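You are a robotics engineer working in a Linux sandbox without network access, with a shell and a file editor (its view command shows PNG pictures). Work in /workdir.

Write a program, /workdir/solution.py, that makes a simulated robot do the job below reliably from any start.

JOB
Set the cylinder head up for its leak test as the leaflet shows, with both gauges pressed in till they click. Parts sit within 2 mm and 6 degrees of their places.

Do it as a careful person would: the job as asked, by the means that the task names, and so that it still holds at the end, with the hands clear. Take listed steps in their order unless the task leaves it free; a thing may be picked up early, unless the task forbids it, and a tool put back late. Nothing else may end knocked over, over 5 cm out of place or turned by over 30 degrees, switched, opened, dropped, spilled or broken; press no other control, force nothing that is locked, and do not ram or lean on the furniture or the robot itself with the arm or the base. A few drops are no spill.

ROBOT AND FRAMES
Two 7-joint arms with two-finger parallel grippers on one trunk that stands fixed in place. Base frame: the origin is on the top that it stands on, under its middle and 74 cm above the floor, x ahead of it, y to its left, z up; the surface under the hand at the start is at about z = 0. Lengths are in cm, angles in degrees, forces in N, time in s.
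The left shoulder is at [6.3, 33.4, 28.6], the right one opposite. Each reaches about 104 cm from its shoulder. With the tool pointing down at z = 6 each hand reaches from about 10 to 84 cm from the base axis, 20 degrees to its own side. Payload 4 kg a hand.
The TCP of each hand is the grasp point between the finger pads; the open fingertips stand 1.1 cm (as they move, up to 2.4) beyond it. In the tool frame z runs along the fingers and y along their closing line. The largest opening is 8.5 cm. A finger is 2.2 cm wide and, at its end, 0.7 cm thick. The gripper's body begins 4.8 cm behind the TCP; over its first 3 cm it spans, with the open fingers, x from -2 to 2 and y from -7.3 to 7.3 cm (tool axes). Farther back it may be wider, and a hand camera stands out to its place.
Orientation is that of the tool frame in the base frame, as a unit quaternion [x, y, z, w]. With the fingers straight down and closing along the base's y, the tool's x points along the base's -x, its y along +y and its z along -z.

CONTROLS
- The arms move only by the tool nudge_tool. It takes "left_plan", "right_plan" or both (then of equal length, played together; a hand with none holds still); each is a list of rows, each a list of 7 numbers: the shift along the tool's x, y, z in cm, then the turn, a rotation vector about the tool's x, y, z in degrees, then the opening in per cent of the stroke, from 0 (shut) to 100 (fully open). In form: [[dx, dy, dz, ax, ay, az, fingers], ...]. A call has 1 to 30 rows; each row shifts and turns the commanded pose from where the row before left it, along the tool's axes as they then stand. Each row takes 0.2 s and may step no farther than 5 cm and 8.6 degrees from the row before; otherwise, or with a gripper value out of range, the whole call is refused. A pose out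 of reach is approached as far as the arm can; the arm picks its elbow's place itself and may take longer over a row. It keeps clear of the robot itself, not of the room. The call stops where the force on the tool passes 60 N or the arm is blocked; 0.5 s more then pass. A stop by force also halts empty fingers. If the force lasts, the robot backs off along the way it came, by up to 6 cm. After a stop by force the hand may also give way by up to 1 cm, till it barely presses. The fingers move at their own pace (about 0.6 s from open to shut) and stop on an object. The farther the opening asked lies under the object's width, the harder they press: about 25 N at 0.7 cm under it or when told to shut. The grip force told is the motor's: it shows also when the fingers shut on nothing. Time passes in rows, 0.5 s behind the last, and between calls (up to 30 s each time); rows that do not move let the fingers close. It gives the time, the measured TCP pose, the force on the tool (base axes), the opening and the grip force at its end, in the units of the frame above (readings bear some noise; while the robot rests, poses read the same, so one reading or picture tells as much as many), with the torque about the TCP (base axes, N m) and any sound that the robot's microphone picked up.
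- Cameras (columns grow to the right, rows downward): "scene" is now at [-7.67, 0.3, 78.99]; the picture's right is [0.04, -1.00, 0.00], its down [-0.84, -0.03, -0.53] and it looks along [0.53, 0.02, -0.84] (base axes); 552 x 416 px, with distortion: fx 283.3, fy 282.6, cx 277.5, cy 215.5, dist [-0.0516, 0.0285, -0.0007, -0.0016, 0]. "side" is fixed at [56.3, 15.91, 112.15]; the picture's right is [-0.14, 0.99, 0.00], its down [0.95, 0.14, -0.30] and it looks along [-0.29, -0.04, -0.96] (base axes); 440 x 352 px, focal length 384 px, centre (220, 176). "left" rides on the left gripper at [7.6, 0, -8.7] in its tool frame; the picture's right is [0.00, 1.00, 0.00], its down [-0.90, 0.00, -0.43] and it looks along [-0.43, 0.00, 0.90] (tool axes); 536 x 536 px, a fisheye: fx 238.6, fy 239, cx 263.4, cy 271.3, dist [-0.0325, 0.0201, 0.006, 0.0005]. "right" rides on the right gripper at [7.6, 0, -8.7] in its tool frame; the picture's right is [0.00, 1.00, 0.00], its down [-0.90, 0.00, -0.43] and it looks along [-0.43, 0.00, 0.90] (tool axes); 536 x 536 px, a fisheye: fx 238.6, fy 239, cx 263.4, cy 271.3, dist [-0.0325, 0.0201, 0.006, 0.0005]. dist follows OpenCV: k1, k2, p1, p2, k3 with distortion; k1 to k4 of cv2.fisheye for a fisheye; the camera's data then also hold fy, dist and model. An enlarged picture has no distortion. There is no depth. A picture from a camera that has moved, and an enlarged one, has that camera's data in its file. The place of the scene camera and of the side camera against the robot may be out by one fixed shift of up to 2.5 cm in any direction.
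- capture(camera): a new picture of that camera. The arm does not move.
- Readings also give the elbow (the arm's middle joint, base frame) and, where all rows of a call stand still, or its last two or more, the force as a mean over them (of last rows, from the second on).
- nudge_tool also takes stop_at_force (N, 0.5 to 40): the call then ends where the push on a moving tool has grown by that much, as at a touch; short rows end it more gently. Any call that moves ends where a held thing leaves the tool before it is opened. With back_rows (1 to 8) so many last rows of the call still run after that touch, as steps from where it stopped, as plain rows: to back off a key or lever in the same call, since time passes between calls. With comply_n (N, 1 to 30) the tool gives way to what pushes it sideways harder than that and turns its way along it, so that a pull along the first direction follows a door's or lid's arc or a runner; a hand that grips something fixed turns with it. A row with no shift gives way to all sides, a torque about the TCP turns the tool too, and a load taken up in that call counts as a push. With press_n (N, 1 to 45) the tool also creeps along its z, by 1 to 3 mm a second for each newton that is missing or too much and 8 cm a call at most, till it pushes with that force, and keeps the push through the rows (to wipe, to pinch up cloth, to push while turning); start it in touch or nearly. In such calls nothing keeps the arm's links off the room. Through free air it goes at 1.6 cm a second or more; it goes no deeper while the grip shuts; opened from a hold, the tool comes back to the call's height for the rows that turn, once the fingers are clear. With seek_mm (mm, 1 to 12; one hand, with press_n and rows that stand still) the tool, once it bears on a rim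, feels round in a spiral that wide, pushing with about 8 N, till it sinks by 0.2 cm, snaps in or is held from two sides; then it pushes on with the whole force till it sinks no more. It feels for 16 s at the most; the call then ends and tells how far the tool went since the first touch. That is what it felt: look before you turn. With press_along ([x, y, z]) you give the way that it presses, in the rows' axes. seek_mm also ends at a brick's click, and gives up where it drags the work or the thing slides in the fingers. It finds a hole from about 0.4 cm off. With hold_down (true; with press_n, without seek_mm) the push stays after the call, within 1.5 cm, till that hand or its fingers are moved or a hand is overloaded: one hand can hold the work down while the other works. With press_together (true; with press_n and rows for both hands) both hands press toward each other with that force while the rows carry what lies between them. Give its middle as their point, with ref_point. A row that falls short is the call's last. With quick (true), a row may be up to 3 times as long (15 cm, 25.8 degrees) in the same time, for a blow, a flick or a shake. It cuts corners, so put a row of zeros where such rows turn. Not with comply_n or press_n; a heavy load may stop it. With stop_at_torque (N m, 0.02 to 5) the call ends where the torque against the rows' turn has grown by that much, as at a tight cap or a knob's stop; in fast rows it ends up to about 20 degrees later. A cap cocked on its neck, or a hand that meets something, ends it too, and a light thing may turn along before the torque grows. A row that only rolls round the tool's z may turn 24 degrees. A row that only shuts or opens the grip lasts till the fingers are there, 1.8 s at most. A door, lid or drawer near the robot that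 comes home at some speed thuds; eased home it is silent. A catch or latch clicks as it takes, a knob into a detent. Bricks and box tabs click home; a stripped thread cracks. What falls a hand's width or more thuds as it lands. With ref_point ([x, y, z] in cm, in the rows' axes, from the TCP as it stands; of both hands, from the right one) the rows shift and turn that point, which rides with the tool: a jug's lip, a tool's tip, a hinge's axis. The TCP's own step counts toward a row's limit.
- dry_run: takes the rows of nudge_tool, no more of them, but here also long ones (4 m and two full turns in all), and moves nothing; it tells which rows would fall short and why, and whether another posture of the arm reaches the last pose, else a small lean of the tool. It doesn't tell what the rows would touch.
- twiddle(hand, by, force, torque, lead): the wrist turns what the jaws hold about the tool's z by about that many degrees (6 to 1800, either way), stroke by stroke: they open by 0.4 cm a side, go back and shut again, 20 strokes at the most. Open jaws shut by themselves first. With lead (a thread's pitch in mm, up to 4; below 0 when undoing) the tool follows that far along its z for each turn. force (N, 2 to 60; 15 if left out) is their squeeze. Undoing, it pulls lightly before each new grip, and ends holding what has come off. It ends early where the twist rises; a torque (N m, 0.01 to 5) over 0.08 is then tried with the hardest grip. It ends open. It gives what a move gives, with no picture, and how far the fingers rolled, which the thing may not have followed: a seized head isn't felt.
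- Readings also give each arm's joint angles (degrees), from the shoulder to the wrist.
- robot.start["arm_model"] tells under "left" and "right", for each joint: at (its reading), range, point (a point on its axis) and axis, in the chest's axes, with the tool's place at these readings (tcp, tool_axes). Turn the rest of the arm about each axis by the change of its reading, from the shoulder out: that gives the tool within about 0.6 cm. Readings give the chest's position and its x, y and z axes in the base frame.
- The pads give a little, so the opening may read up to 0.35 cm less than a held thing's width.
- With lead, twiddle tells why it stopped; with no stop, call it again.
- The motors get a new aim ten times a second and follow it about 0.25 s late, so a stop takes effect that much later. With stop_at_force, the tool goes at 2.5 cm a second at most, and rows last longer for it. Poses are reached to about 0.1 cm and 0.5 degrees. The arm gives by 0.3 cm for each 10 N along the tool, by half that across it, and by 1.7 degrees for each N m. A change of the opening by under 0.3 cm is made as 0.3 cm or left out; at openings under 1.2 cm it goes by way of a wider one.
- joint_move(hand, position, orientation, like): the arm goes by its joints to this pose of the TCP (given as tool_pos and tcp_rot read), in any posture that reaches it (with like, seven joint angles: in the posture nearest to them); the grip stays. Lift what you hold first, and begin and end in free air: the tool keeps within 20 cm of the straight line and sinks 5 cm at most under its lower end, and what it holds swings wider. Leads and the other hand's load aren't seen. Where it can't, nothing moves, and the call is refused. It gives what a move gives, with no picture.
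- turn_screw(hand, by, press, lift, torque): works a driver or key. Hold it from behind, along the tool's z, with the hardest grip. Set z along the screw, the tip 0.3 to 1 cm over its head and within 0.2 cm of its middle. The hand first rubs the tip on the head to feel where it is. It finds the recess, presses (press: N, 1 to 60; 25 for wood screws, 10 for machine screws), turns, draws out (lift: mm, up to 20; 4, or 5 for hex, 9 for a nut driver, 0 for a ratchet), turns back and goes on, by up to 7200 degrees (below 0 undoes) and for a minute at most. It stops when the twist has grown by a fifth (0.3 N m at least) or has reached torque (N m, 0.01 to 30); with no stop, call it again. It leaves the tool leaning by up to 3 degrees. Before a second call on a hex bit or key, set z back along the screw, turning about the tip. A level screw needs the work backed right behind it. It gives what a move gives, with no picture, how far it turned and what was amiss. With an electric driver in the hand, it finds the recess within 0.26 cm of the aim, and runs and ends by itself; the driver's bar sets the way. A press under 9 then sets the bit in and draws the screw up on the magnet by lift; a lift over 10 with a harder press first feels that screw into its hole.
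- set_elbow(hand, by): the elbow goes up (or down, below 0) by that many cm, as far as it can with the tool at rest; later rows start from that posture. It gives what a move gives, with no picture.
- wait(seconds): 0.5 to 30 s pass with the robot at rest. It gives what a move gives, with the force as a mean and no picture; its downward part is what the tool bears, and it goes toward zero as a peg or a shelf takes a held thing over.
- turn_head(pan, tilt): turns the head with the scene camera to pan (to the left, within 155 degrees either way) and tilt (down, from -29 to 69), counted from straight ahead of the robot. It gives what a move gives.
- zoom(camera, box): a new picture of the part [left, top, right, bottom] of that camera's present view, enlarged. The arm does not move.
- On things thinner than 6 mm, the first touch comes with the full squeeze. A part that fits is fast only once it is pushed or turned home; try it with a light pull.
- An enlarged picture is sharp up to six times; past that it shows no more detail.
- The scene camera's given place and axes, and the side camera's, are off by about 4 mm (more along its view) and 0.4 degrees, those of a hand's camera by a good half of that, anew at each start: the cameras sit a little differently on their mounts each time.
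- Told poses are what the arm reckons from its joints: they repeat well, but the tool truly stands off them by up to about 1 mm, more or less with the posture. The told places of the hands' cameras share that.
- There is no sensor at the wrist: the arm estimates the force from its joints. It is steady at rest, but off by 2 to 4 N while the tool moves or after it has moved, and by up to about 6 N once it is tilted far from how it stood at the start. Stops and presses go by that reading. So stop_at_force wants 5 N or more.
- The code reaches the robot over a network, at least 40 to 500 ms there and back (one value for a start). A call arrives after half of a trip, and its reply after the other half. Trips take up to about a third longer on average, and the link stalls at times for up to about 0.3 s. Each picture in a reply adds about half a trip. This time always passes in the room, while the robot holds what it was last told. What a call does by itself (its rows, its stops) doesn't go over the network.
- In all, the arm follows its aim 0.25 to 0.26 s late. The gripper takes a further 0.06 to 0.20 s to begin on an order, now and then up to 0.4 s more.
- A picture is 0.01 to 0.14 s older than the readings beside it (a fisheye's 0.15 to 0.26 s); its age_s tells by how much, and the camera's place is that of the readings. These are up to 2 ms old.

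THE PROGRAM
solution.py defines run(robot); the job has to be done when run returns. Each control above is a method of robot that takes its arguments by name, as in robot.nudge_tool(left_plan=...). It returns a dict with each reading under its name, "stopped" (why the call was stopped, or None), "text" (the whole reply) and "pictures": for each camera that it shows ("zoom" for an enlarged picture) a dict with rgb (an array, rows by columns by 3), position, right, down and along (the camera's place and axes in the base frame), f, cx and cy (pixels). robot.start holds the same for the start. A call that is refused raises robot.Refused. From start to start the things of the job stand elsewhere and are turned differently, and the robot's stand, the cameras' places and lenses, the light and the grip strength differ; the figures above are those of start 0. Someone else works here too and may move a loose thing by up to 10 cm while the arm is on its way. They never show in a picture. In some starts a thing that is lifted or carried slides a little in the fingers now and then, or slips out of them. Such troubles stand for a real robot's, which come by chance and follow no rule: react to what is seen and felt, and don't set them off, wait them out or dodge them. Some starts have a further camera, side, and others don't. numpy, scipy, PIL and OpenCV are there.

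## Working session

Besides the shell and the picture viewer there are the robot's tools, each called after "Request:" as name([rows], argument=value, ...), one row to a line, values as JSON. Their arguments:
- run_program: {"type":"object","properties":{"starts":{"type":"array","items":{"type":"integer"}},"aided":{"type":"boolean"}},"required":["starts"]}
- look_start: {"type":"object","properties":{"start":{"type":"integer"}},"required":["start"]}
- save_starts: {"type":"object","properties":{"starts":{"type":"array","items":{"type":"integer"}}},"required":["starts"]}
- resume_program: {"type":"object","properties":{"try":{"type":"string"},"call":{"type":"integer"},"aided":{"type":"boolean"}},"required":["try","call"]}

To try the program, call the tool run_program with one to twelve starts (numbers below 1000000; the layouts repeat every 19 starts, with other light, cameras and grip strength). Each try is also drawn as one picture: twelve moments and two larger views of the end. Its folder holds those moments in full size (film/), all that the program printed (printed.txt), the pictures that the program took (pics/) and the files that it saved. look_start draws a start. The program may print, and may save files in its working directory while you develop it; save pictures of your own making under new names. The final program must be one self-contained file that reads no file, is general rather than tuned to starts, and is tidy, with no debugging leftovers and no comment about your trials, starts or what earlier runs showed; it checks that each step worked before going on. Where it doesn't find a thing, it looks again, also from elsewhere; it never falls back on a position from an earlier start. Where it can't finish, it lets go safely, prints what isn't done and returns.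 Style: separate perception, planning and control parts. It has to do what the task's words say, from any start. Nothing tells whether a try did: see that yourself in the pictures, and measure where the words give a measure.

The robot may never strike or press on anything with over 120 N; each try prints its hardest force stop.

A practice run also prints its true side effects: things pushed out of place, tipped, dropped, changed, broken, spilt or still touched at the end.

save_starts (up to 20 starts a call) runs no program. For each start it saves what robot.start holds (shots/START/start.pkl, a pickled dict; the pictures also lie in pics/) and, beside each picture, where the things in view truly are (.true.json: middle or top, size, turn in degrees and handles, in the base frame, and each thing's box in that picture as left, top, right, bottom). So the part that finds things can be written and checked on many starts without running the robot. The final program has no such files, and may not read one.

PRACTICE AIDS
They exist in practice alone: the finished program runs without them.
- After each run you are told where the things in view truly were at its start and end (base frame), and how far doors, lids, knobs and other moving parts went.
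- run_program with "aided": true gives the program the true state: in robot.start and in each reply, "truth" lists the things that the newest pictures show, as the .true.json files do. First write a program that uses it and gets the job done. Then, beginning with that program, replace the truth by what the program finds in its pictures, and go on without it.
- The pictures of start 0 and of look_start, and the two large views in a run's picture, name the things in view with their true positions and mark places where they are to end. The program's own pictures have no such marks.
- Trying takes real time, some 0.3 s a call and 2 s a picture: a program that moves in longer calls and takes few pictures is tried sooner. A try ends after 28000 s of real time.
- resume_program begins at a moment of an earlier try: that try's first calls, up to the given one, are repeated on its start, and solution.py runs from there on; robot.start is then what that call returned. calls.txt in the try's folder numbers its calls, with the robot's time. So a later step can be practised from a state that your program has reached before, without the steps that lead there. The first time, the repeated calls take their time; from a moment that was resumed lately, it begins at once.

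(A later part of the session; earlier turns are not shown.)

```bash
cd /workdir; cut -c1-220 runs/037_start1016/trace.txt | head -150; ls runs/037_start1016/pics | wc -l
```

```text
   0.0 cwd /workdir/runs/037_start1016
   1.2     nudge l [42.9  16.67 37.99] F [-0. -1. -1.] op 8.53 rows 1   
   2.9     nudge r [ 43.32 -15.33  38.06] F [ 0. -2. -2.] op 8.53 rows 2   
   5.8     joint r [ 40.55 -27.99  39.26] F [ 1.  1. -1.] op 8.53 dq 0   
  11.1     joint l [40.54 30.09 39.28] F [-1. -1.  1.] op 8.53 dq 0   
  16.6     joint r [ 41.54 -55.65  43.29] F [ 0. -0.  1.] op 8.53 dq 1   
  21.4     joint l [42.54  5.08 39.27] F [-1.  0. -0.] op 8.53 dq 1   
  23.5   fixture cylinder head 0.99 [27.48  0.18 10.6 ] t9
  23.5   fixture valve board 0.80 [27.77 31.08  3.4 ] t4
  23.5   fixture gauge board 0.70 [ 29.37 -33.91   1.4 ] t3
  23.5   fixture leaflet 0.94 [55.56  4.45  0.  ] t2
  47.5     joint l [42.53 52.08 43.26] F [ 1. -1. -1.] op 8.53 dq 1   
  53.9     joint r [31.23  6.71 24.88] F [ 1. -0. -0.] op 8.53 dq 2   
  59.0     joint r [29.91  0.14 26.65] F [ 2. -0.  0.] op 8.53 dq 1   
  63.5     joint r [31.32 -6.37 24.92] F [1. 0. 1.] op 8.53 dq 2   
  69.6     joint r [37.69  0.16 23.22] F [0. 1. 1.] op 8.53 dq 1   
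  70.7   calibrate v 1r 2l 3l 4r 5r 6r 7r [-0.06  0.12  0.09] [-0.1 -0.1 -0. ] 0.88 [27.49  0.01 10.58]
  89.0     joint r [ 42.39 -51.94  43.36] F [ 0. -1. -1.] op 8.53 dq 1   
 102.0     joint l [31.16  6.55 24.91] F [-0.  1.  0.] op 8.53 dq 1   
 107.6     joint l [29.87  0.08 26.56] F [-0. -0. -2.] op 8.53 dq 1   
 113.8     joint l [31.34 -6.51 24.83] F [-0. -0. -0.] op 8.53 dq 1   
 117.4     joint l [37.7   0.04 23.15] F [-1. -1. -1.] op 8.53 dq 0   
 119.5   calibrate v 8l 9l 10l 11l [-0.1   0.13 -0.15] [-0.  -0.1 -0. ] 0.87 [27.56 -0.01 10.58]
 119.5 SURVEY right [ 29.37 -33.91   0.  ] 24 | call 59 real 72
 126.7     joint l [35.64 25.97 20.98] F [ 2. -2. -1.] op 8.53 dq 1   
 131.9     joint r [ 32.98 -27.47  26.98] F [ 1. -0.  1.] op 8.53 dq 8   
 138.7     joint r [ 25.39 -40.28  26.92] F [3. 1. 1.] op 8.53 dq 1   
 144.2     joint r [ 36.75 -44.85  24.59] F [-2.  2. -2.] op 8.53 dq 2   
 149.4     joint r [ 42.75 -27.42  23.72] F [1. 1. 0.] op 8.53 dq 0   
 154.4     joint r [ 25.61 -17.09  22.  ] F [ 2. -0.  2.] op 8.53 dq 3   
 156.5   fixture gauge board 0.73 [ 29.53 -34.05   1.41] t5
 156.5   found v 12r 13r 14r 15r 16r [1] ['t 0.92/1.00 [ 39.7 -37.4   2.4] 0'] t22
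 156.5   found v [2] ['g 0.96/1.00 [ 21.9 -41.9   2.7] 1', 'g 0.95/1.00 [ 22.5 -34.5   2.7] 1'] t3
 156.5   found v [2] ['d 0.88/1.00 [ 23.  -28.    1.7] 0', 'd 0.82/1.00 [ 23.4 -23.5   1.7] 0'] t3
 156.5   picks dowel [ 23.03 -27.96   1.71] 0 6 w1.2 pitch 60 op 2.8 cost 5.4 z[-0.87  0.   -0.5 ] lift [0. 0. 4.] t11.5
 156.5 TAKE right  | call 97 real 137
 174.8     nudge r [ 25.62 -17.09  21.99] F [ 2. -0.  2.] op 2.79 rows 1   
 179.7     joint r [ 29.83 -27.98   7.  ] F [-1.  3.  2.] op 2.79 dq 0   
 180.4     nudge r [ 29.81 -27.99   6.99] F [-1.  3.  2.] op 2.79 rows 1   
 181.5   spot v 17r dowel 0.90 [ 23.07 -28.06   1.71] d [ 0.03 -0.1   0.  ] 0.0
 185.8     nudge r [ 24.59 -28.05   3.98] F [0. 3. 2.] op 2.79 rows 15   
 186.8     nudge r [ 24.59 -28.06   3.98] F [-0.  3.  3.] op 1.21 rows 1   
 188.9     nudge r [ 24.59 -28.07   7.99] F [-1.  3.  0.] op 1.21 rows 5   
 191.1   in_hand v 18r 0.87 tip [ 23.07 -28.08   4.38] d [ 0.01  0.   -0.  ] turn 0.0 lean 0.1 | reg t0.1
 195.2     joint r [ 28.24 -27.1   19.93] F [-0.  2. -0.] op 1.21 dq 1   
 198.8     joint r [28.71 -0.27 23.95] F [-1.  2. -1.] op 1.21 dq 1   
 200.7     joint r [31.47  7.58 20.11] F [-0.  2. -0.] op 1.21 dq 0   
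 202.6     joint r [35.14 15.62 25.26] F [-1.  4. -1.] op 1.21 dq 3   
 205.3     joint r [ 38.24 -10.51   7.17] F [-0.  2.  0.] op 1.21 dq 2   
 207.9     nudge r [ 38.19 -10.44   3.26] F [-1.  3. -1.] op 1.21 rows 10   
 208.8     nudge r [ 38.18 -10.44   3.26] F [-1.  3. -1.] op 2.17 rows 1   
 211.6     nudge r [ 38.29 -10.46   8.25] F [-1.  2. -1.] op 2.17 rows 6   
 211.6 INJECT DROP at [36.56 -8.93  1.18] [-0.83  0.56  0.  ] 0.6
 211.6 SURVEY right [ 29.53 -34.05   0.  ] 24 | call 116 real 158
 215.2     joint r [ 25.75 -27.62  26.94] F [ 1. -0.  0.] op 2.17 dq 1   
 225.2     joint r [ 26.42 -36.68  27.71] F [ 1. -0.  0.] op 2.17 dq 0   
 230.9     joint r [ 35.89 -41.61  26.11] F [-1.  2. -1.] op 2.17 dq 0   
 236.9     joint r [ 39.45 -26.69  25.07] F [-1.  2.  1.] op 2.17 dq 2   
 240.7     joint r [ 23.02 -19.75  23.06] F [ 2. -0.  2.] op 2.17 dq 1   
 242.8   fixture gauge board 0.73 [ 29.51 -34.05   1.41] t6
 242.8   found v 19r 20r 21r 22r 23r [1] [] t86
 242.8   picks dowel [ 23.46 -23.32   1.71] 0 0  t12.5
 242.8   picks dowel [ 23.46 -23.32   1.71] 0 0  t9.7
 242.8   picks dowel [ 23.46 -23.32   1.71] 0 0  t9.6
 242.8   picks dowel [ 23.46 -23.32   1.71] 0 6 w1.2 pitch 60 op 2.8 cost 5.0 z[-0.84  0.22 -0.5 ] lift [0. 0. 4.] t8.0
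 242.8 TAKE right  | call 153 real 318
 274.2     nudge r [ 23.06 -19.74  23.06] F [ 2. -0.  2.] op 2.76 rows 1   
 279.2     joint r [ 29.94 -25.06   6.99] F [-1.  3.  2.] op 2.76 dq 0   
 279.9     nudge r [ 29.93 -25.05   7.01] F [-1.  3.  2.] op 2.76 rows 1   
 281.0   spot v 24r dowel 0.90 [ 23.43 -23.54   1.71] d [-0.03 -0.23 -0.  ] 0.0
 285.3     nudge r [ 24.94 -24.03   3.98] F [-2.  4.  1.] op 2.76 rows 15   
 286.4     nudge r [ 24.95 -24.04   3.99] F [-2.  4.  2.] op 1.21 rows 1   
 288.6     nudge r [ 24.98 -24.01   7.93] F [-1.  3.  1.] op 1.21 rows 5   
 290.7   in_hand v 25r 0.85 tip [ 23.47 -23.63   4.35] d [-0.02  0.    0.01] turn 0.0 lean 0.3 | reg t0.1
 290.7     REFUSED joint_move was refused: it found no way there; nothing moved
 294.5     nudge r [ 24.95 -23.95  12.95] F [-1.  3. -0.] op 1.21 rows 6   
 300.2     joint r [ 16.27 -21.32  22.69] F [-1.  3.  0.] op 1.21 dq 0   
 302.4     joint r [ 37.9  -18.78  16.74] F [-1. -0. -1.] op 1.21 dq 0   
 304.9     joint r [ 38.33 -13.38   7.26] F [-1.  0.  0.] op 1.21 dq 1   
 307.7     nudge r [ 38.46 -13.47   2.95] F [-1.  2.  1.] op 1.21 rows 11   
 308.6     nudge r [ 38.46 -13.47   2.95] F [-1.  2.  1.] op 2.17 rows 1   
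 311.2     nudge r [ 38.38 -13.46   7.98] F [-0.  2. -1.] op 2.17 rows 6   
 311.2 INJECT DROP at [ 36.56 -12.02   1.18] [ 0.8 -0.6  0. ] 0.3
 311.2 SURVEY right [ 29.51 -34.05   0.  ] 24 | call 171 real 341
 314.9     joint r [ 25.69 -27.75  26.9 ] F [ 2. -0.  1.] op 2.17 dq 1   
 321.6     joint r [ 26.37 -36.75  27.67] F [ 2.  1. -0.] op 2.17 dq 1   
 327.1     joint r [ 35.84 -41.68  26.17] F [-0.  0.  0.] op 2.17 dq 1   
 332.3     joint r [ 39.42 -26.64  25.07] F [-0.  1.  1.] op 2.17 dq 2   
 337.1     joint r [ 22.98 -19.73  23.07] F [ 1. -1.  2.] op 2.17 dq 1   
 339.3   fixture gauge board 0.73 [ 29.51 -34.05   1.41] t5
 339.3   found v 26r 27r 28r 29r 30r [2] [] t75
 339.3 FILL dowel | call 206 real 441
 339.3 SURVEY right [ 29.51 -34.05   0.  ] 24 | call 206 real 441
 373.0     joint r [ 29.44 -26.71  26.98] F [ 0.  0. -0.] op 2.17 dq 5   
 380.0     joint r [ 26.37 -36.78  27.61] F [2. 0. 0.] op 2.17 dq 0   
 384.4     joint r [ 35.86 -41.73  26.09] F [ 0.  1. -1.] op 2.17 dq 0   
 389.6     joint r [ 39.43 -26.65  25.06] F [ 1. -0. -0.] op 2.17 dq 2   
 394.5     joint r [ 23.04 -19.73  23.09] F [ 2. -2.  0.] op 2.17 dq 1   
 396.7   fixture gauge board 0.73 [ 29.5  -34.06   1.41] t5
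 396.7   found v 31r 32r 33r 34r 35r [2] [] t90
 396.7 SURVEY right [ 27.56 -36.01  -0.02] 16 | call 240 real 561
 430.4     joint r [ 27.46 -28.7   19.73] F [ 1. -0.  1.] op 2.17 dq 1   
 435.9     joint r [ 29.73 -33.77  20.8 ] F [ 1.  1. -0.] op 2.17 dq 1   
 440.0     joint r [ 34.94 -44.07  18.07] F [ 0.  2. -2.] op 2.17 dq 2   
 445.4     joint r [ 38.23 -29.63  17.02] F [ 0. -0. -1.] op 2.17 dq 1   
 450.7     joint r [ 23.75 -22.12  15.45] F [2. 0. 1.] op 2.17 dq 2   
 452.9   fixture gauge board 0.75 [ 29.5  -34.1    1.41] t6
 452.9   found v 36r 37r 38r 39r 40r [2] [] t67
 452.9 SURVEY right [ 41.56 -24.01  -0.02] 16 | call 274 real 657
 485.2     joint r [ 41.5  -16.74  19.68] F [ 0. -0.  1.] op 2.17 dq 5   
 490.5     joint r [ 34.19 -18.52  18.94] F [ 1.  0. -0.] op 2.17 dq 8   
 496.6     joint r [ 47.9  -28.72  19.52] F [-0.  1. -1.] op 2.17 dq 1   
 503.3     joint r [ 45.44 -17.67  19.71] F [-1.  1. -1.] op 2.17 dq 1   
 508.3     joint r [ 35.09 -12.62  16.57] F [ 3. -1.  1.] op 2.17 dq 3   
 510.4   found v 41r 42r 43r 44r 45r [2] ['d 0.76/1.00 [ 36.4 -12.2   0.6] 90'] t52
 510.4   picks dowel [ 36.41 -12.15   0.58] 90 4 w1.2 pitch 85 op 1.8 cost 6.2 z[-0.06  0.06 -1.  ] lift [ 0.  0. 13.] t2.7
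 510.4 TAKE right  | call 310 real 738
 539.1     nudge r [ 35.08 -12.65  16.55] F [ 3. -0.  0.] op 1.77 rows 1   
 541.4     joint r [ 37.52 -32.01  21.96] F [ 2. -0.  2.] op 1.77 dq 1   
 544.8     joint r [ 37.69 -13.68   8.73] F [0. 0. 1.] op 1.77 dq 1   
 545.6     nudge r [ 37.69 -13.69   8.73] F [0. 0. 1.] op 1.77 rows 1   
 546.6   spot v 46r dowel 0.82 [ 36.4  -12.21   0.58] d [-0.01 -0.05  0.  ] 0.0
 551.0     nudge r [ 37.44 -13.31   2.71] F [ 1.  0. -0.] op 1.77 rows 15   
 551.9     nudge r [ 37.43 -13.31   2.71] F [1. 0. 0.] op 1.21 rows 1   
 557.7     nudge r [ 37.46 -13.2   15.79] F [ 1. -0. -2.] op 1.15 rows 13   
 558.8   in_hand v 47r 0.71 tip [ 35.59 -11.1   13.64] d [-0.02  0.02  0.03] turn 0.1 lean 90.1 | reg t0.0
 558.8 INSERT dowel | call 321 real 751
 561.5     joint r [ 36.51 -42.28  12.57] F [-0.  0. -0.] op 1.15 dq 1   
 566.5     joint r [17.92 -7.55 30.43] F [-1.  6.  1.] op 1.15 dq 1   
 568.3     joint r [ 31.51 -13.63  16.37] F [-2.  6.  0.] op 1.15 dq 0   
 570.4   in_hand v 48r 49l 0.80 tip [ 31.58 -11.52  13.6 ] d [ 0.01 -0.13 -0.04] turn 0.5 lean 0.4 | reg 0.59 [0.07 0.1  0.01] 0.57 [-0.08 -0.13  0.01] t0.0
 572.5     nudge r [ 31.52 -13.5   14.06] F [-1.  4.  1.] op 1.15 rows 4   
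 574.6   in_hand v 50r 51l 0.73 tip [ 31.61 -11.37  11.27] d [ 0.   -0.06  0.03] turn 0.1 lean 0.5 | reg 0.60 [0.06 0.17 0.01] 0.62 [-0.06 -0.07  0.01] t0.1
 578.6     nudge r [ 31.51 -13.59  12.43] F [-1.  5.  3.] op 1.15 rows 13   
 581.0     nudge r [ 31.51 -13.5   12.39] F [-1.  5.  3.] op 1.15 rows 9 stopped in row 9 (right hand): the force on the tool changed by as much as was asked; the commanded pose now l  
 581.9     nudge r [ 31.5  -13.52  12.33] F [-1.  5.  1.] op 2.17 rows 1   
 584.5     nudge r [ 31.48 -13.55  17.36] F [-1.  6. -1.] op 2.17 rows 5   
 584.5 CONFIRM dowel | call 337 real 764
 587.9     joint r [ 25.56 -12.72  22.66] F [ 0. -0. -0.] op 2.17 dq 3   
 589.8     joint r [29.79 -5.23 22.54] F [ 0. -1. -1.] op 2.17 dq 2   
 593.0   in_place v 52r 53l dowel 0.76 [ 0.01 -0.02  0.07] lean 0.1 | reg 0.90 [0.07 0.06 0.  ] 0.67 [-0.07 -0.09  0.01]
 593.0 FILL dowel | call 344 real 769
 593.0 SURVEY right [ 29.5 -34.1   0. ] 24 | call 344 real 769
 596.5     joint r [ 33.1  -27.7   26.97] F [ 1.  0. -1.] op 2.17 dq 1   
 602.9     joint r [ 25.47 -40.48  26.94] F [ 1.  0. -1.] op 2.17 dq 1   
 611.4     joint r [ 36.88 -45.09  24.59] F [ 0.  1. -1.] op 2.17 dq 2   
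 616.4     joint r [ 42.82 -27.67  23.73] F [ 0.  1. -1.] op 2.17 dq 0   
 622.6     joint r [ 25.69 -17.26  22.  ] F [ 1. -0.  0.] op 2.17 dq 3   
 624.7   fixture gauge board 0.73 [ 29.51 -34.05   1.41] t3
 624.7   found v 54r 55r 56r 57r 58r [1] [] t41
780
```

```bash
cd /workdir; cat src/40_finding.py; cat devhook.py
```

```text
# =============================================================================
# Perception: finding the things of the job
# =============================================================================

SURE, FAINT = 0.62, 0.4     # the support that a new thing needs to count as found, and one that is expected there


def best_of(things):
    return max(things, key=lambda thing: thing.score)


def flat_poses(low, high, step, yaws):
    x, y, yaw = grid(spread(low[0], high[0], step), spread(low[1], high[1], step), yaws).T
    return pose(np.stack([x, y, 0 * x], 1), turn(Z, yaw))


def screens_of(things):
    """The solids that are bulky enough to hide what is behind them."""
    return [solid.grown(-0.12) for thing in things
            for solid in (thing.solids(opaque=True) if thing.shape in (HEAD, PLATE) else thing.solids()[-1:])]


def red_share(reds, shape, poses):
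    """For each pose of a board: how much of its top is red in the reddened views, less how much around it is."""
    def share(points):
        return np.max([sample(view.rgb, view.project(carry(poses, points)))[..., 0] for view in reds], 0).mean(1) / 250

    x, y, z = shape.solids[0].high
    return (share(grid(spread(0.6 - x, x - 0.6, 3), spread(0.6 - y, y - 0.6, 3), [z]))
            - share(rectangle(x + 2.5, y + 2.5, z, 0, 3.0)[:, :3]))


def find_fixture(views, shape, low, high, things):
    """The best fit of a large thing that stands flat on the bench between two corners, beside the known things."""
    screens, reds = screens_of(things), [view.reddened() for view in views if shape in HOLES]
    views = [view.but() for view in views] + reds
    seeds = flat_poses(low, high, 1.5, np.arange(-30, 31, 6) if shape is LEAFLET else np.arange(-90, 90, 7.5))
    seeds = seeds[clearance(carry(seeds, shape.edges[::4, :3]), solids_of(things), 1).min(1) > -0.7]
    if reds:
        seeds = seeds[np.argsort(-red_share(reds, shape, seeds))[:40]]
    poses = climb(views, shape, seeds, 0.8, (1, 1, 0, 0, 0, 4), screens, keep=20)[:4]
    found = [fit(views, shape, guess, (1, 1, 0.02, 0.05, 0.05, 3), screens, (0.8, 0.5, 0.35)) for guess in poses]
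    for board in found if reds else ():
        board.score = (board.score + red_share(reds, shape, board.pose[None])[0]) / 2
    return best_of(found)


def calibrate(views, head):
    """The correction of a hand camera's mount, and the head, from views of the head in different poses.

    The head is tried both ways round: its intake seats are the wider ones.
    """
    doubt, results = np.array([0.2, 0.2, 0.2, 0.3, 0.3, 0.3, 0.5, 0.5, 0.03, 0.05, 0.05, 1.0]), []
    seeds = head.pose @ flat_poses((-2, -2), (2, 2), 0.3, (-3, -1.5, 0, 1.5, 3))
    near = climb(views, HEAD, seeds, 0.35, (0.3, 0.3, 0, 0, 0, 1), keep=5)[0]
    for guess in near @ flat_poses((-0.25, -0.25), (0.25, 0.25), 0.25, (0, 180)):
        def arrange(x):
            return [(view.camera @ small_pose(x[:6]), guess @ about_middle(HEAD, x[6:])) for view in views]

        x = align(arrange, [(view, HEAD, ()) for view in views], doubt, (0.6, 0.4, 0.3, 0.2, 0.1, 0.06))
        score = np.mean([support([view], HEAD, view.camera @ inverse(camera) @ where, within=0.08)
                         for view, (camera, where) in zip(views, arrange(x))])
        results.append((small_pose(x[:6]), Thing(HEAD, arrange(x)[0][1], score)))
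    return max(results, key=lambda result: result[1].score)


def deck_colour(views, head):
    points = carry(head.pose, grid([-5.8, 5.8], spread(-10, 10, 2), [DECK]))
    return np.median(np.vstack([view.colours(points) for view in views]), 0)


def resting_places(middle, reach, step, solids):
    """Points around a place on the bench and on the solids' tops."""
    places = grid(spread(-reach, reach, step), spread(-reach, reach, step), [0])
    places = places[norm(places) < reach] + middle * (1, 1, 0)
    found = [places]
    for solid in solids:
        back = inverse(solid.where)
        enter, leave = solid.passage(carry(back, places + 50 * Z), back[:3, :3] @ -Z)
        found.append((places + (50 - enter)[:, None] * Z)[enter < leave])
    places = np.vstack(found)
    places = places[places[:, 2] < middle[2] + 4]
    return places[clearance(places + 0.3 * Z, solids, 1) > 0.1]


def rods(views, middle, reach, solids):
    """Points in free space where the edges in all views agree on a straight line, and its direction there."""
    points = grid(spread(-reach, reach, 0.4), spread(-reach, reach, 0.4), np.arange(0.5, 7, 0.4)) + middle

    def grain(view, points):
        return view.grain(view.project(points)[:, None], 0.3 * view.scale(middle))[:, 0, :2]

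    strength = sum(norm(grain(view, points)) for view in views)
    points = points[np.argsort(-strength)[:len(points) // 6]]
    points = points[clearance(points, solids, 1) > 0.15]
    planes = strength = 0
    for view in views:
        vector, flat = grain(view, points), (view.project(points) - view.centre) / view.f
        across = np.arctan2(vector[:, 1], vector[:, 0]) / 2
        across = np.stack([np.cos(across), np.sin(across)], 1)
        normal = unit(np.c_[across, -np.sum(across * flat, 1)]) @ view.camera[:3, :3].T
        planes = planes + norm(vector)[:, None, None] ** 2 * normal[:, :, None] * normal[:, None]
        strength = strength + norm(vector) ** 2
    misfit, directions = np.linalg.eigh(planes)
    order = np.argsort(25 * misfit[:, 0] - strength)
    _, first = np.unique(np.floor(points[order] / 1.2), axis=0, return_index=True)
    chosen = order[np.sort(first)[:1000]]
    return points[chosen], directions[chosen, :, 0]


def busy(views, points, blur, share):
    """The share of the points around which the views show the most edges."""
    strength = sum(view.grain(view.project(points)[:, None], blur * view.scale(points.mean(0)))[:, 0, 2]
                   for view in views)
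    return points[np.argsort(-strength)[:int(share * len(points)) + 1]]


def guesses(views, shape, middle, reach, things):
    """Likely poses of a part that is in no hole: standing, upside down, lying or leaning."""
    solids, screens = solids_of(thing for thing in things if isinstance(thing.shape, Rigid)), screens_of(things)
    views = [view.without(things) for view in views]
    if shape is PLATE:
        places = resting_places(middle, reach, 1.3, solids)
        seeds = pose(places[:, None], turn(Z, np.arange(0, 180, 7.5))).reshape(-1, 4, 4)
        return climb(views, shape, seeds, 0.7, (0.8, 0.8, 0.6, 4, 4, 4), keep=20)
    places, half, free = resting_places(middle, reach, 0.35, solids), shape.length / 2, (0.3, 0.3, 0.4, 5, 5, 0)
    middles = busy(views, places + shape.length * Z, shape.radius, 0.25) - half * Z
    families = [(pose(middles - half * Z), free, 20), (pose(middles + half * Z, turn(X, 180)), free, 10)]
    rise, height, girth = (0.13, 0.85, 0.3) if shape in SEATS else (0.0, shape.radius, shape.radius)
    middles = busy(views, places + height * Z, girth, 0.08)
    ways = unit(turn(Z, np.arange(0, 180 if shape is DOWEL else 360, 12 if shape in SEATS else 22.5)) @ X + rise * Z)
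    lying = np.concatenate([pose(middles - half * way, frame(way, Z)) for way in ways])
    families.append((lying, (0, 0.3, 0.4, 5, 0, 0), 25))
    if shape in SEATS:
        points, ways = rods(views, middle, reach, solids)
        steep = (np.abs(ways[:, 2]) > 0.25) | (points[:, 2] > 1.6)
        families.append((np.concatenate([pose(points - along * side * ways, frame(side * ways))[steep]
                                         for side in (1, -1) for along in np.arange(1, 7, 0.7)]), free, 30))
    for tilt in {GAUGE: (30, 56, 135), DOWEL: (50,)}.get(shape, ()):
        height = -((skin_of(shape) - shape.middle) @ turn(Y, tilt).T)[:, 2].min()
        middles = busy(views, places + height * Z, girth, 0.08)
        ways = turn(Z, np.arange(0, 360, 30)) @ turn(Y, tilt) @ Z
        families.append((np.concatenate([pose(middles - half * way, frame(way)) for way in ways]),
                         (0.3, 0.3, 0.4, 8, 8, 0), 12))
    return np.concatenate([climb(views, shape, seeds, 0.3, moves, screens, keep) for seeds, moves, keep in families])


def overlap(a, b):
    """How deep one thing's core lies in the other."""
    def depth(a, b):
        core = np.linspace((0, 0, 0.3), 2 * a.shape.middle - 0.3 * Z, 12)
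        return 0.3 - clearance(carry(a.pose, core), b.solids(), 1).min()
    return max(depth(a, b), depth(b, a))


def holes_of(things):
    return [hole for thing in things if thing.shape in HOLES for hole in carry(thing.pose, HOLES[thing.shape])]


def hole_of(part, things):
    """The bottom of the hole in a board that a part stands in, if it does."""
    foot = part.middle - part.shape.middle[2] * part.axis * (np.sign(part.axis[2]) if part.shape is DOWEL else 1)
    return next((hole for hole in holes_of(things) if norm(hole - foot) < 0.8), None)


def is_taken(part, things):
    """Whether another part is already known to be there."""
    rivals = [thing for thing in things if isinstance(thing.shape, Turned) or thing.shape is part.shape]
    return any(overlap(part, thing) > 0.4 for thing in rivals)


def is_borne(part, things):
    """Whether a part could be at rest there: not inside a fixture, and not far from what might bear it."""
    skin = carry(part.pose, skin_of(part.shape, 0.6))
    fixed = [thing for thing in things if isinstance(thing.shape, Rigid) and thing.shape is not LEAFLET]
    lowest = skin[:, 2].min()
    ports = [cylinder(1.5, 5, DECK, thing.pose @ pose((x, y, 0)))
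             for thing in fixed if thing.shape is HEAD for seats in SEATS.values() for x, y in seats]
    in_hole = hole_of(part, things) is not None or clearance(part.pose[:3, 3], ports) < 0
    nearest = clearance(skin, solids_of(fixed), 2).min()
    leaflet = clearance(skin, solids_of(thing for thing in things if thing.shape is LEAFLET), 2)
    return lowest > -0.5 and np.median(leaflet) > 1.0 and (in_hole or nearest > -0.5 and min(lowest, nearest) < 0.7)


def is_shown(views, part, things):
    """Whether the views show more of a part than a thin stem, which any straight edge would match."""
    outlines = [trace(view, part.shape, part.pose[None], view.robot + screens_of(things)) for view in views]
    return sum(np.sum(visible & (norm(points[..., :2]) > 0.4)) for points, *_, visible in outlines) >= 40


def settled(part, things):
    """The part's pose let down exactly into its hole or onto the bench, where it all but lies or stands there."""
    shape, axis, hole = part.shape, part.axis, hole_of(part, things)
    if shape is PLATE:
        return part.pose
    if hole is not None:
        middle = part.middle * (1, 1, 0) + hole[2] * Z + shape.middle
        return pose(middle, frame(Z if shape is DOWEL else axis)) @ pose(-shape.middle)
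    lying = Thing(shape, pose(rotation=frame(Z, axis + 1e-6 * X)) @ lying_pose(shape))
    for way, height, within in ((lying.axis, lying.middle[2], 4),
                                (np.sign(axis[2]) * Z, shape.length / 2, 2 + 12 / shape.length ** 1.5)):
        if angle(axis, way) < within and abs(part.middle[2] - height) < 0.3:
            middle = part.middle * (1, 1, 0) + height * Z
            return pose(middle, least_turn(axis, way) @ part.pose[:3, :3]) @ pose(-shape.middle)
    return part.pose


def shine(views, part, screens):
    """From 1 for a valve of bright steel to -1 for a blued one."""
    points = carry(part.pose, np.vstack([np.linspace(0.6 * Z, 8.2 * Z, 16), circle(8.8 * Z, 0.8)]))
    screens = screens + [part.solids()[-1].grown(-0.03)]
    warmth = np.concatenate([view.colours(points, screens) / view.metal @ (4, 0, -3) for view in views])
    return np.clip((np.percentile(warmth, 70) - 0.45) / 0.3, -1, 1) if len(warmth) else 0.0


def refit(views, shapes, guess, things, tries=8):
    """The likeliest part of these alike shapes near a guessed pose."""
    screens, random = screens_of(things), np.random.default_rng(0)
    doubt, found = np.array([0.4, 0.4, 0.4, 5, 5, 3]), []
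    for attempt in range(tries):
        shape = shapes[attempt % len(shapes)]
        if attempt >= len(shapes):
            if not 0.25 < best_of(found).score < 0.8:
                break
            guess = best_of(found).pose @ about_middle(shape, 0.7 * doubt * random.normal(size=6))
        part = fit(views, shape, guess, doubt, screens)
        part.score -= 0.25 * (not is_borne(part, things)) + is_taken(part, things)
        found.append(part)
    if len(shapes) == 1:
        return best_of(found)
    intake, exhaust = (best_of(part for part in found if part.shape is shape) for shape in (INTAKE, EXHAUST))
    lead = intake.score - exhaust.score + 0.12 * shine(views, best_of(found), screens)
    return replace(intake if lead > 0 else exhaust, score=best_of(found).score, margin=abs(lead))


def sift(views, shapes, poses, things):
    """The sure parts near guessed poses; the best ones are taken first, and rule out what they overlap."""
    found = []
    for part in sorted([refit(views, shapes, guess, things, len(shapes)) for guess in poses], key=lambda p: -p.score):
        if part.score > 0.3 and not is_taken(part, found):
            part = refit(views, shapes, part.pose, things + found, 12)
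            if part.score > SURE and is_shown(views, part, things):
                found.append(replace(part, pose=settled(part, things)))
    return found


def find_parts(views, wanted, middle, reach, things):
    """Parts of alike shapes around a place, beside the things that are known; `wanted` tells how many of each.

    Parts on top of the head are looked for only around a place that is up there.
    """
    shapes = list(wanted)
    holes = [pose(hole) for hole in holes_of(things) if shapes[0] is not PLATE and norm((hole - middle)[:2]) < reach]
    found = sift(views, shapes, holes, things)
    for shape in shapes + shapes[:1]:
        if len(found) < sum(wanted.values()):
            parts = sift(views, shapes, guesses(views, shape, middle, reach, things + found), things + found)
            found += [part for part in parts if part.middle[2] < middle[2] + 9.5]
    found.sort(key=lambda part: -part.score)
    return [part for rank, part in enumerate(found) if rank < sum(wanted.values()) or part.score > SURE + 0.12]


def spot(view, part, things):
    """A known part as one close view shows it; its height and lean are trusted more than its place."""
    doubt = (0.3, 0.3, 0.04, 0.7, 0.7, 3)
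    return fit([view], part.shape, part.pose, doubt, screens_of(things), about=pose(part.middle))


def register(view, thing, screens):
    """The view with its camera set right by a thing whose place is known, and how well that shows in it."""
    shifts = grid(spread(-0.36, 0.36, 0.06), spread(-0.36, 0.36, 0.06), [0])
    scores = rough_scores([view], thing.shape, shifted(thing.pose, shifts), 0.05, view.robot + screens, 1)
    doubt, likeliest = (0.2, 0.2, 0.06, 0.1, 0.1, 0.3), shifts[np.argmax(scores - 0.3 * dot(shifts, shifts))]
    seen = best_of(fit([view], thing.shape, shifted(thing.pose, shift), doubt, screens, (0.12, 0.1, 0.06))
                   for shift in (0 * Z, likeliest))
    return view.moved(thing.pose @ inverse(seen.pose)) if seen.score > FAINT else view, seen.score


def in_hand(views, shape, guess, pads):
    """A held part near where it was last seen; failing that, after it has slid and turned between the pads."""
    doubt, random = np.array([0.3, 0.1, 0.3, 2, 5, 2]), np.random.default_rng(0)
    best = fit(views, shape, guess, doubt * (0.3 if len(views) == 1 else 0.7), (), (0.3, 0.2, 0.1, 0.06), about=pads)
    for scatter in (1, 2.5, 6):
        if best.score > 0.7:
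            break
        moves = small_pose(random.normal(size=(int(600 * scatter), 6)) * scatter * doubt * (1, 0.2, 1, 0.5, 1.5, 0.5))
        seeds = pads @ moves @ inverse(pads) @ guess
        scores = sum(rough_scores([view], shape, seeds, 0.12, view.robot, 1) for view in views)
        slid = best_of(fit(views, shape, seed, doubt, (), (0.3, 0.2, 0.1, 0.06), about=pads)
                       for seed in distinct(shape, seeds, scores, 0.3, 8)[0])
        if slid.score > best.score + 0.08:
            best = slid
    return best


def in_place(views, shape, home, highest, screens):
    """The part that stands at its home or straight over it; the first view looks down on it."""
    doubt, reaches = (0.08, 0.08, 0.3, 1, 1, 0.5), (0.25, 0.15, 0.1, 0.06)
    found = [fit(views, shape, shifted(home, rise * Z), doubt, screens, reaches) for rise in spread(0, highest, 0.4)]
    best = max(found, key=lambda part: part.score - 0.15 * (part.pose[2, 3] > home[2, 3] + 0.2))
    if shape in SEATS:
        empty = fit(views[:1], EMPTY_SEAT, home, (0.1, 0.1, 0.02, 0.1, 0.1, 0.1), (), (0.15, 0.08))
        best.score *= empty.score <= 0.55
    return best


"""Development hooks: logs calls and fits, saves overlays and checkpoints."""
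import time, pickle, traceback, functools, cv2, numpy as np, os, glob
class Stop(Exception): pass
def install(G,robot):
    log=open('trace.txt','w'); S=dict(t=0,n=0,calls=0); t0=time.time()
    np.set_printoptions(precision=2,suppress=True,linewidth=200)
    def say(*a): print('%6.1f'%S['t'],*a,file=log,flush=True)
    G['say']=say; G['S']=S
    Body=G['Body']; call=Body.call; gap=G['gap']; angle=G['angle']; Z=G['Z']; inverse=G['inverse']; carry=G['carry']
    def logged_call(self,control,**a):
        try: r=call(self,control,**a)
        except G['Trouble'] as e: say('    REFUSED',str(e)[:200]); raise
        S['t']=r.get('time',S['t']); S['body']=self; S['calls']+=1
        h=a.get('hand') or ('left' if 'left_plan' in a else 'right' if 'right_plan' in a else None)
        if h:
            if control=='joint_move': extra='dq %.0f'%np.abs(self.posture(h)-a['like']).max()
            else: extra='rows %d'%len(a.get(h+'_plan',()))
            say('   ',control[:5],h[0],self.tool(h)[:3,3],'F',np.round(self.readings[h+'_ft_force']),'op',self.opening(h),extra,(r['stopped'] or '')[:110],r.get('heard') or '','REACH' if 'reach' in r['text'] else '')
        elif r.get('heard'): say('    heard',r['heard'])
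        return r
    Body.call=logged_call
    view=Body.view
    def logged_view(self,hand,*a,**k):
        v=view(self,hand,*a,**k); S['n']+=1; v.picture['n']=S['n']
        pickle.dump(dict(pic={k:x for k,x in v.picture.items() if k!='im'},camera=v.camera,metal=v.metal,tool=self.tool(hand),opening=self.opening(hand),hand=hand,robot=[(type(s).__name__,s.low,s.high,s.where) for s in v.robot]),open('v%03d.pkl'%S['n'],'wb'))
        S['last']=S.get('last','')+' %d%s'%(S['n'],hand[0]); return v
    Body.view=logged_view
    def ns(): return 'v'+S.pop('last','')
    def draw(v,t,col=None):
        im=v.picture.setdefault('im',v.picture['rgb'].copy())
        _,px,_,_,_,vis=G['trace'](v,t.shape,t.pose[None],list(v.robot))
        for u in px[vis]: cv2.circle(im,tuple(np.round(u*16).astype(int)),14,col or((0,255,0) if isinstance(t.shape,G['Turned']) else (255,0,255)),-1,cv2.LINE_AA,4)
        cv2.imwrite('o%03d.jpg'%v.picture['n'],im[...,::-1],[1,92])
    def wrap(name,show):
        f=G.get(name)
        if f is None: return
        def g(*a,**k):
            t=time.time(); r=f(*a,**k)
            try: show(r,time.time()-t,*a,**k)
            except Exception: say(traceback.format_exc())
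            return r
        G[name]=g
    def six(a,b):
        d=inverse(a)@b; return d[:3,3],G['rotvec'](d[:3,:3]).round(1)
    def s_spot(r,dt,v,part,*a,**k): draw(v,r); say('  spot',ns(),r.shape.name,'%.2f'%r.score,r.middle,'d',r.middle-part.middle,'%.1f'%angle(r.axis,part.axis))
    def s_reg(r,dt,v,th,*a,**k):
        draw(r[0],th,(0,200,255)); S['reg']=S.get('reg','')+' %.2f %s'%(r[1],carry(r[0].camera@inverse(v.camera),th.middle)-th.middle)
    def s_hand(r,dt,views,shape,guess,pads):
        for v in views: draw(v,r)
        pickle.dump(dict(shape=shape.name,guess=guess,pads=pads,pose=r.pose,views=[(v.picture['n'],v.camera,[(type(s).__name__,s.low,s.high,s.where) for s in v.robot]) for v in views]),open('h%03d.pkl'%views[0].picture['n'],'wb'))
        say('  in_hand',ns(),'%.2f'%r.score,'tip',r.pose[:3,3],'d',(r.pose-guess)[:3,3],'turn %.1f'%angle(r.axis,guess[:3,2]),'lean %.1f'%angle(r.axis,Z),'| reg'+S.pop('reg',''),'t%.1f'%dt)
    def s_place(r,dt,views,shape,home,highest,screens):
        for v in views: draw(v,r)
        pickle.dump(dict(shape=shape.name,home=home,highest=highest,screens=[(type(s).__name__,s.low,s.high,s.where) for s in screens],views=[(v.picture['n'],v.camera,[(type(s).__name__,s.low,s.high,s.where) for s in v.robot]) for v in views]),open('p%03d.pkl'%views[0].picture['n'],'wb'))
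        say('  in_place',ns(),shape.name,'%.2f'%r.score,(r.pose-home)[:3,3],'lean %.1f'%angle(r.axis,Z),'| reg'+S.pop('reg',''))
    def s_parts(r,dt,views,wanted,middle,reach,things):
        pickle.dump(dict(wanted={k.name:n for k,n in wanted.items()},middle=middle,reach=reach,things=[(t.shape.name,t.pose) for t in things],views=[v.picture['n'] for v in views]),open('f%03d.pkl'%views[0].picture['n'],'wb'))
        say('  found',ns(),list(wanted.values()),['%s %.2f/%.2f %s %.0f'%(p.shape.name[0],p.score,p.margin,p.middle.round(1),angle(p.axis,Z)) for p in r],'t%.0f'%dt)
    def s_fix(r,dt,*a,**k): say('  fixture',r.shape.name,'%.2f'%r.score,r.middle,'t%.0f'%dt)
    def s_cal(r,dt,*a,**k): say('  calibrate',ns(),*six(np.eye(4),r[0]),'%.2f'%r[1].score,r[1].middle)
    def s_picks(r,dt,space,part,grips,*a,**k):
        d=lambda p:'w%.1f pitch %.0f op %.1f cost %.1f z%s lift %s'%(p.grip.width,np.degrees(np.arctan2(-p.grip.tool[0,2],-p.grip.tool[2,2])),p.opening,p.cost,p.tool[:3,2],p.lift)
        say('  picks',part.shape.name,part.middle,'%.0f'%angle(part.axis,Z),len(r),d(r[0]) if r else '','t%.1f'%dt)
    for n,f in dict(spot=s_spot,register=s_reg,in_hand=s_hand,in_place=s_place,find_parts=s_parts,find_fixture=s_fix,calibrate=s_cal,plan_picks=s_picks).items(): wrap(n,f)
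    G['draw']=draw
    def method(cls,name):
        f=getattr(cls,name)
        def g(self,*a,**k):
            if name=='fill': save(self)
            if name in('fill','survey') and not S.get('fin') and (time.time()-t0>G.get('LIMIT',2400) or S.get('same',0)>=G.get('SAME',3)): say('DEV STOP'); raise Stop()
            if name=='finish': S['fin']=1
            say(name.upper(),*[x if isinstance(x,(str,int,float)) else getattr(getattr(x,'shape',None),'name',x if isinstance(x,np.ndarray) and x.size<4 else '') for x in a],'| call %d real %.0f'%(S['calls'],time.time()-t0))
            try: return f(self,*a,**k)
            except G['Trouble'] as e:
                if not getattr(e,'said',0): say('!! TROUBLE',e); e.said=1; S['same']=S.get('same',0)+1 if S.get('text')==str(e) else 1; S['text']=str(e)
                raise
            except Stop: raise
            except Exception:
                say(traceback.format_exc()); raise
        setattr(cls,name,g)
    for cls in('Scout','Worker','Job'):
        for name in('survey','take','insert','fill','confirm','press','put_down','finish','audit'):
            if hasattr(G[cls],name): method(G[cls],name)
    # checkpoints
    shapes={v.name:v for v in G.values() if isinstance(v,(G['Rigid'],G['Turned']))}; PL=G['PLACES']
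    def save(job):
        if job.worker.part is not None: return
        sc=job.scout; B=lambda b:(b.low,b.high)
        D=dict(things=[(t.shape.name,t.pose) for t in sc.things],placed={PL.index(p):sc.things.index(t) for p,t in sc.placed.items()},wall=B(sc.wall),unseen={k:B(b) for k,b in sc.unseen.items()},
               calibrated=sc.calibrated,parked=sc.parked,mount=job.body.mount,metal=job.body.metal,told=job.body.told_mount,asked=job.body.asked,done=[PL.index(p) for p in job.done],doubt=job.doubt,failed=job.worker.failed,hand=job.worker.hand,calls=S['calls'],n=S['n'],
               key=[job.body.readings[h+'_tool_pos'] for h in G['HANDS']],time=S['t'],arm_model=robot.start.get('arm_model'))
        pickle.dump(D,open('c%04d.pkl'%S['calls'],'wb'))
    init=G['Job'].__init__
    def resumed(job,robot):
        init(job,robot); t=robot.start.get('time',0)
        if t<1: return
        best=None
        for f in sorted(glob.glob('/workdir/runs/*/c[0-9]*.pkl')):
            D=pickle.load(open(f,'rb')); d=np.abs(np.array(D['key'])-[robot.start[h+'_tool_pos'] for h in G['HANDS']]).max()+0.02*abs(D['time']-t)
            if best is None or d<best[0]: best=d,f,D
        d,f,D=best; say('RESUME',f,d); sc=job.scout; Box=G['Box']
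        sc.things=[G['Thing'](shapes[n],P) for n,P in D['things']]; sc.placed={PL[i]:sc.things[j] for i,j in D['placed'].items()}
        sc.wall=Box(*D['wall']); sc.unseen={k:Box(*b) for k,b in D['unseen'].items()}; sc.calibrated=D['calibrated']; sc.parked=D['parked']
        job.body.mount=D['mount']; job.body.metal=D.get('metal',job.body.metal); job.body.told_mount=D['told']; job.body.asked=D['asked']; job.done=[PL[i] for i in D['done']]; job.doubt=D['doubt']; job.worker.failed=D['failed']; job.worker.hand=D['hand']; S['calls']=D['calls']+2
    G['Job'].__init__=resumed
    # drop injection: starts 190..379 skip the valves and drop parts once
    import re
    m=re.search(r'start(\d+)',os.getcwd()); num=int(m[1]) if m else 0; say('cwd',os.getcwd())
    if 190<=num<380:
        rnd=np.random.default_rng(num); mode=num//19
        keep=PL[8:] if mode<16 else PL[:3]+PL[4:7]
        G['PLACES']=keep; W=G['Worker']; insert=W.insert; dropped=set()
        def dropping(w,place):
            if place in dropped or rnd.random()<0.15: dropped.add(place); return insert(w,place)
            dropped.add(place); share=rnd.choice([0,.5,1,1]); b=w.body
            if share:
                puts=G['plan_insertions'](w.space(),place,w.scout.home(place),w.grip); start=w.tool
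                w.swing([(p.hover,p.posture) for p in puts])
                d=(start-w.tool)[:3,3]*(1,1,0); d=d*(1-share)+rnd.normal(size=3)*(2,2,0)
                w.slide((G['shifted'](w.tool,d+2*Z),2))
            say('INJECT DROP',place.shape.name,share,w.tool[:3,3])
            b.set_opening(w.hand,b.opening(w.hand)+1.5); b.call('wait',seconds=1); b.set_opening(w.hand,0); w.check_grip()
        W.insert=dropping
    if 19000<=num<20000:
        rnd=np.random.default_rng(num); mode=(num-19000)//19
        G['PLACES']=PL[8:] if mode%2==0 else PL[:4] if mode%4==1 else PL[4:8]
        W=G['Worker']; insert=W.insert; count={}; G['SAME']=9; G['LIMIT']=3000
        def dropping(w,place):
            count[place]=count.get(place,0)+1
            if count[place]>(2 if place.shape.name=='gauge' else 1) or rnd.random()<0.2: return insert(w,place)
            b=w.body; T=G['shifted'](w.tool,rnd.normal(size=3)*(1.2,1.2,0)+rnd.uniform(0.5,3)*Z)
            T=T@G['pose'](rotation=G['turn'](G['Y'],rnd.normal()*(5 if place.shape.name=='test plate' else 15)))
            if w.space().gaps(T)>0.8: w.slide((T,2))
            say('INJECT DROP',place.shape.name,w.tool[:3,3])
            b.set_opening(w.hand,b.opening(w.hand)+1.5); b.call('wait',seconds=1); b.set_opening(w.hand,0); w.check_grip()
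            return insert(w,place)
        W.insert=dropping
```

```bash
cd /workdir; grep -nE "SURVEY|found|TROUBLE|picks|TAKE|spot|STOP" runs/037_start1016/trace.txt | cut -c1-200 | sed -n 25,120p; ls runs/037_start1016 | grep -E '^f[0-9]' | tr '\n' ' '; ls tmp/*.py | tr '\n' ' '
```

```text
116: 510.4   picks dowel [ 36.41 -12.15   0.58] 90 4 w1.2 pitch 85 op 1.8 cost 6.2 z[-0.06  0.06 -1.  ] lift [ 0.  0. 13.] t2.7
117: 510.4 TAKE right  | call 310 real 738
122: 546.6   spot v 46r dowel 0.82 [ 36.4  -12.21   0.58] d [-0.01 -0.05  0.  ] 0.0
143: 593.0 SURVEY right [ 29.5 -34.1   0. ] 24 | call 344 real 769
150: 624.7   found v 54r 55r 56r 57r 58r [1] [] t41
151: 624.7 SURVEY right [ 27.56 -36.01  -0.02] 16 | call 383 real 834
158: 678.3   found v 59r 60r 61r 62r 63r [1] [] t25
159: 678.3 SURVEY right [ 41.56 -24.01  -0.02] 16 | call 418 real 882
165: 731.8   found v 64r 65r 66r 67r 68r [1] [] t16
166: 731.8 SURVEY right [ 41.56 -48.01  -0.02] 16 | call 454 real 918
172: 772.9   found v 69r 70r 71r 72r 73r [1] [] t11
173: 772.9 SURVEY right [ 13.56 -24.01  -0.02] 16 | call 487 real 947
179: 815.8   found v 74r 75r 76r 77r 78r [1] [] t25
180: 815.8 SURVEY right [ 27.56 -14.01  -0.02] 16 | call 521 real 990
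186: 875.5   found v 79r 80r 81r 82r 83r [1] [] t19
187: 875.5 SURVEY right [ 13.56 -48.01  -0.02] 16 | call 555 real 1031
194: 933.3   found v 84r 85r 86r 87r 88r [1] [] t22
195: 933.3 SURVEY right [ 27.56 -58.01  -0.02] 16 | call 590 real 1074
201: 981.9   found v 89r 90r 91r 92r 93r [1] [] t18
202: 981.9 SURVEY left [ 29.5 -34.1   0. ] 24 | call 623 real 1111
210:1030.1   found v 94l 95l 96l 97l [1] [] t18
211:1030.1 SURVEY right [ 55.56 -36.01  -0.02] 16 | call 654 real 1148
219:1083.2   found v 98r 99r 100r 101r 102r [1] [] t17
220:1083.2 SURVEY left [ 27.56 -36.01  -0.02] 16 | call 693 real 1184
228:1131.5   found v 103l 104l 105l 106l [1] ['d 0.63/1.00 [ 40.7 -39.6   1.5] 5'] t9
231:1150.6   picks dowel [ 40.69 -39.59   1.54] 5 0  t1.5
232:1150.6   picks dowel [ 40.69 -39.59   1.54] 5 0  t2.5
233:1150.6 SURVEY left [27.77 31.08  0.  ] 24 | call 728 real 1219
242:1184.8   found v 107l 108l 109l 110l 111l [4, 4] ['e 0.89/0.38 [38.2 20.2  0.8] 83', 'e 0.86/0.59 [24.7 33.3  4.8] 0', 'i 0.77/0.14 [21.2 22.8  1. ] 81', 'i 0.77/0.52 [30.7 33.8  4.8] 1', 'e 0.74/
244:1216.9   picks dowel [ 40.69 -39.59   1.54] 5 0  t1.8
245:1216.9   picks dowel [ 40.69 -39.59   1.54] 5 0  t3.2
247:1226.6   picks dowel [ 40.69 -39.59   1.54] 5 14 w1.2 pitch 15 op 2.8 cost 2.2 z[-0.19 -0.03 -0.98] lift [0. 0. 4.] t8.0
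248:1226.6   picks test plate [ 39.81 -37.47   2.43] 0 18 w2.0 pitch -0 op 3.6 cost 1.7 z[ 0.01 -0.   -1.  ] lift [0. 0. 4.] t1.4
249:1226.6 TAKE right  | call 771 real 1283
253:1244.6   spot v 112r test plate 0.87 [ 39.7  -37.43   2.45] d [-0.11  0.04  0.02] 0.3
264:1270.2 DEV STOP
f012.pkl f019.pkl f026.pkl f031.pkl f036.pkl f041.pkl f054.pkl f059.pkl f064.pkl f069.pkl f074.pkl f079.pkl f084.pkl f089.pkl f094.pkl f098.pkl f103.pkl f107.pkl tmp/arm.py tmp/core1.py tmp/e1.py tmp/exp_long.py tmp/exp_short.py tmp/exp_wall.py tmp/fithead.py tmp/fitplate.py tmp/g.py tmp/ins.py tmp/lib_036.py tmp/lib_old.py tmp/m1.py tmp/mc.py tmp/mcpath.py tmp/mcwall.py tmp/pathtest.py tmp/sc.py tmp/slips.py tmp/solution_022.py tmp/solution_029.py tmp/solution_036.py tmp/stuck.py tmp/sv.py tmp/t1.py tmp/t10.py tmp/t11.py tmp/t12.py tmp/t13.py tmp/t14.py tmp/t15.py tmp/t16.py tmp/t17.py tmp/t18.py tmp/t19.py tmp/t2.py tmp/t3.py tmp/t30.py tmp/t31.py tmp/t32.py tmp/t33.py tmp/t34.py tmp/t35.py tmp/t36.py tmp/t4.py tmp/t40.py tmp/t41.py tmp/t42.py tmp/t43.py tmp/t44.py tmp/t45.py tmp/t46.py tmp/t47.py tmp/t5.py tmp/t50.py tmp/t51.py tmp/t6.py tmp/t7.py tmp/t8.py tmp/t9.py tmp/wall.py tmp/why.py tmp/why2.py 
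```

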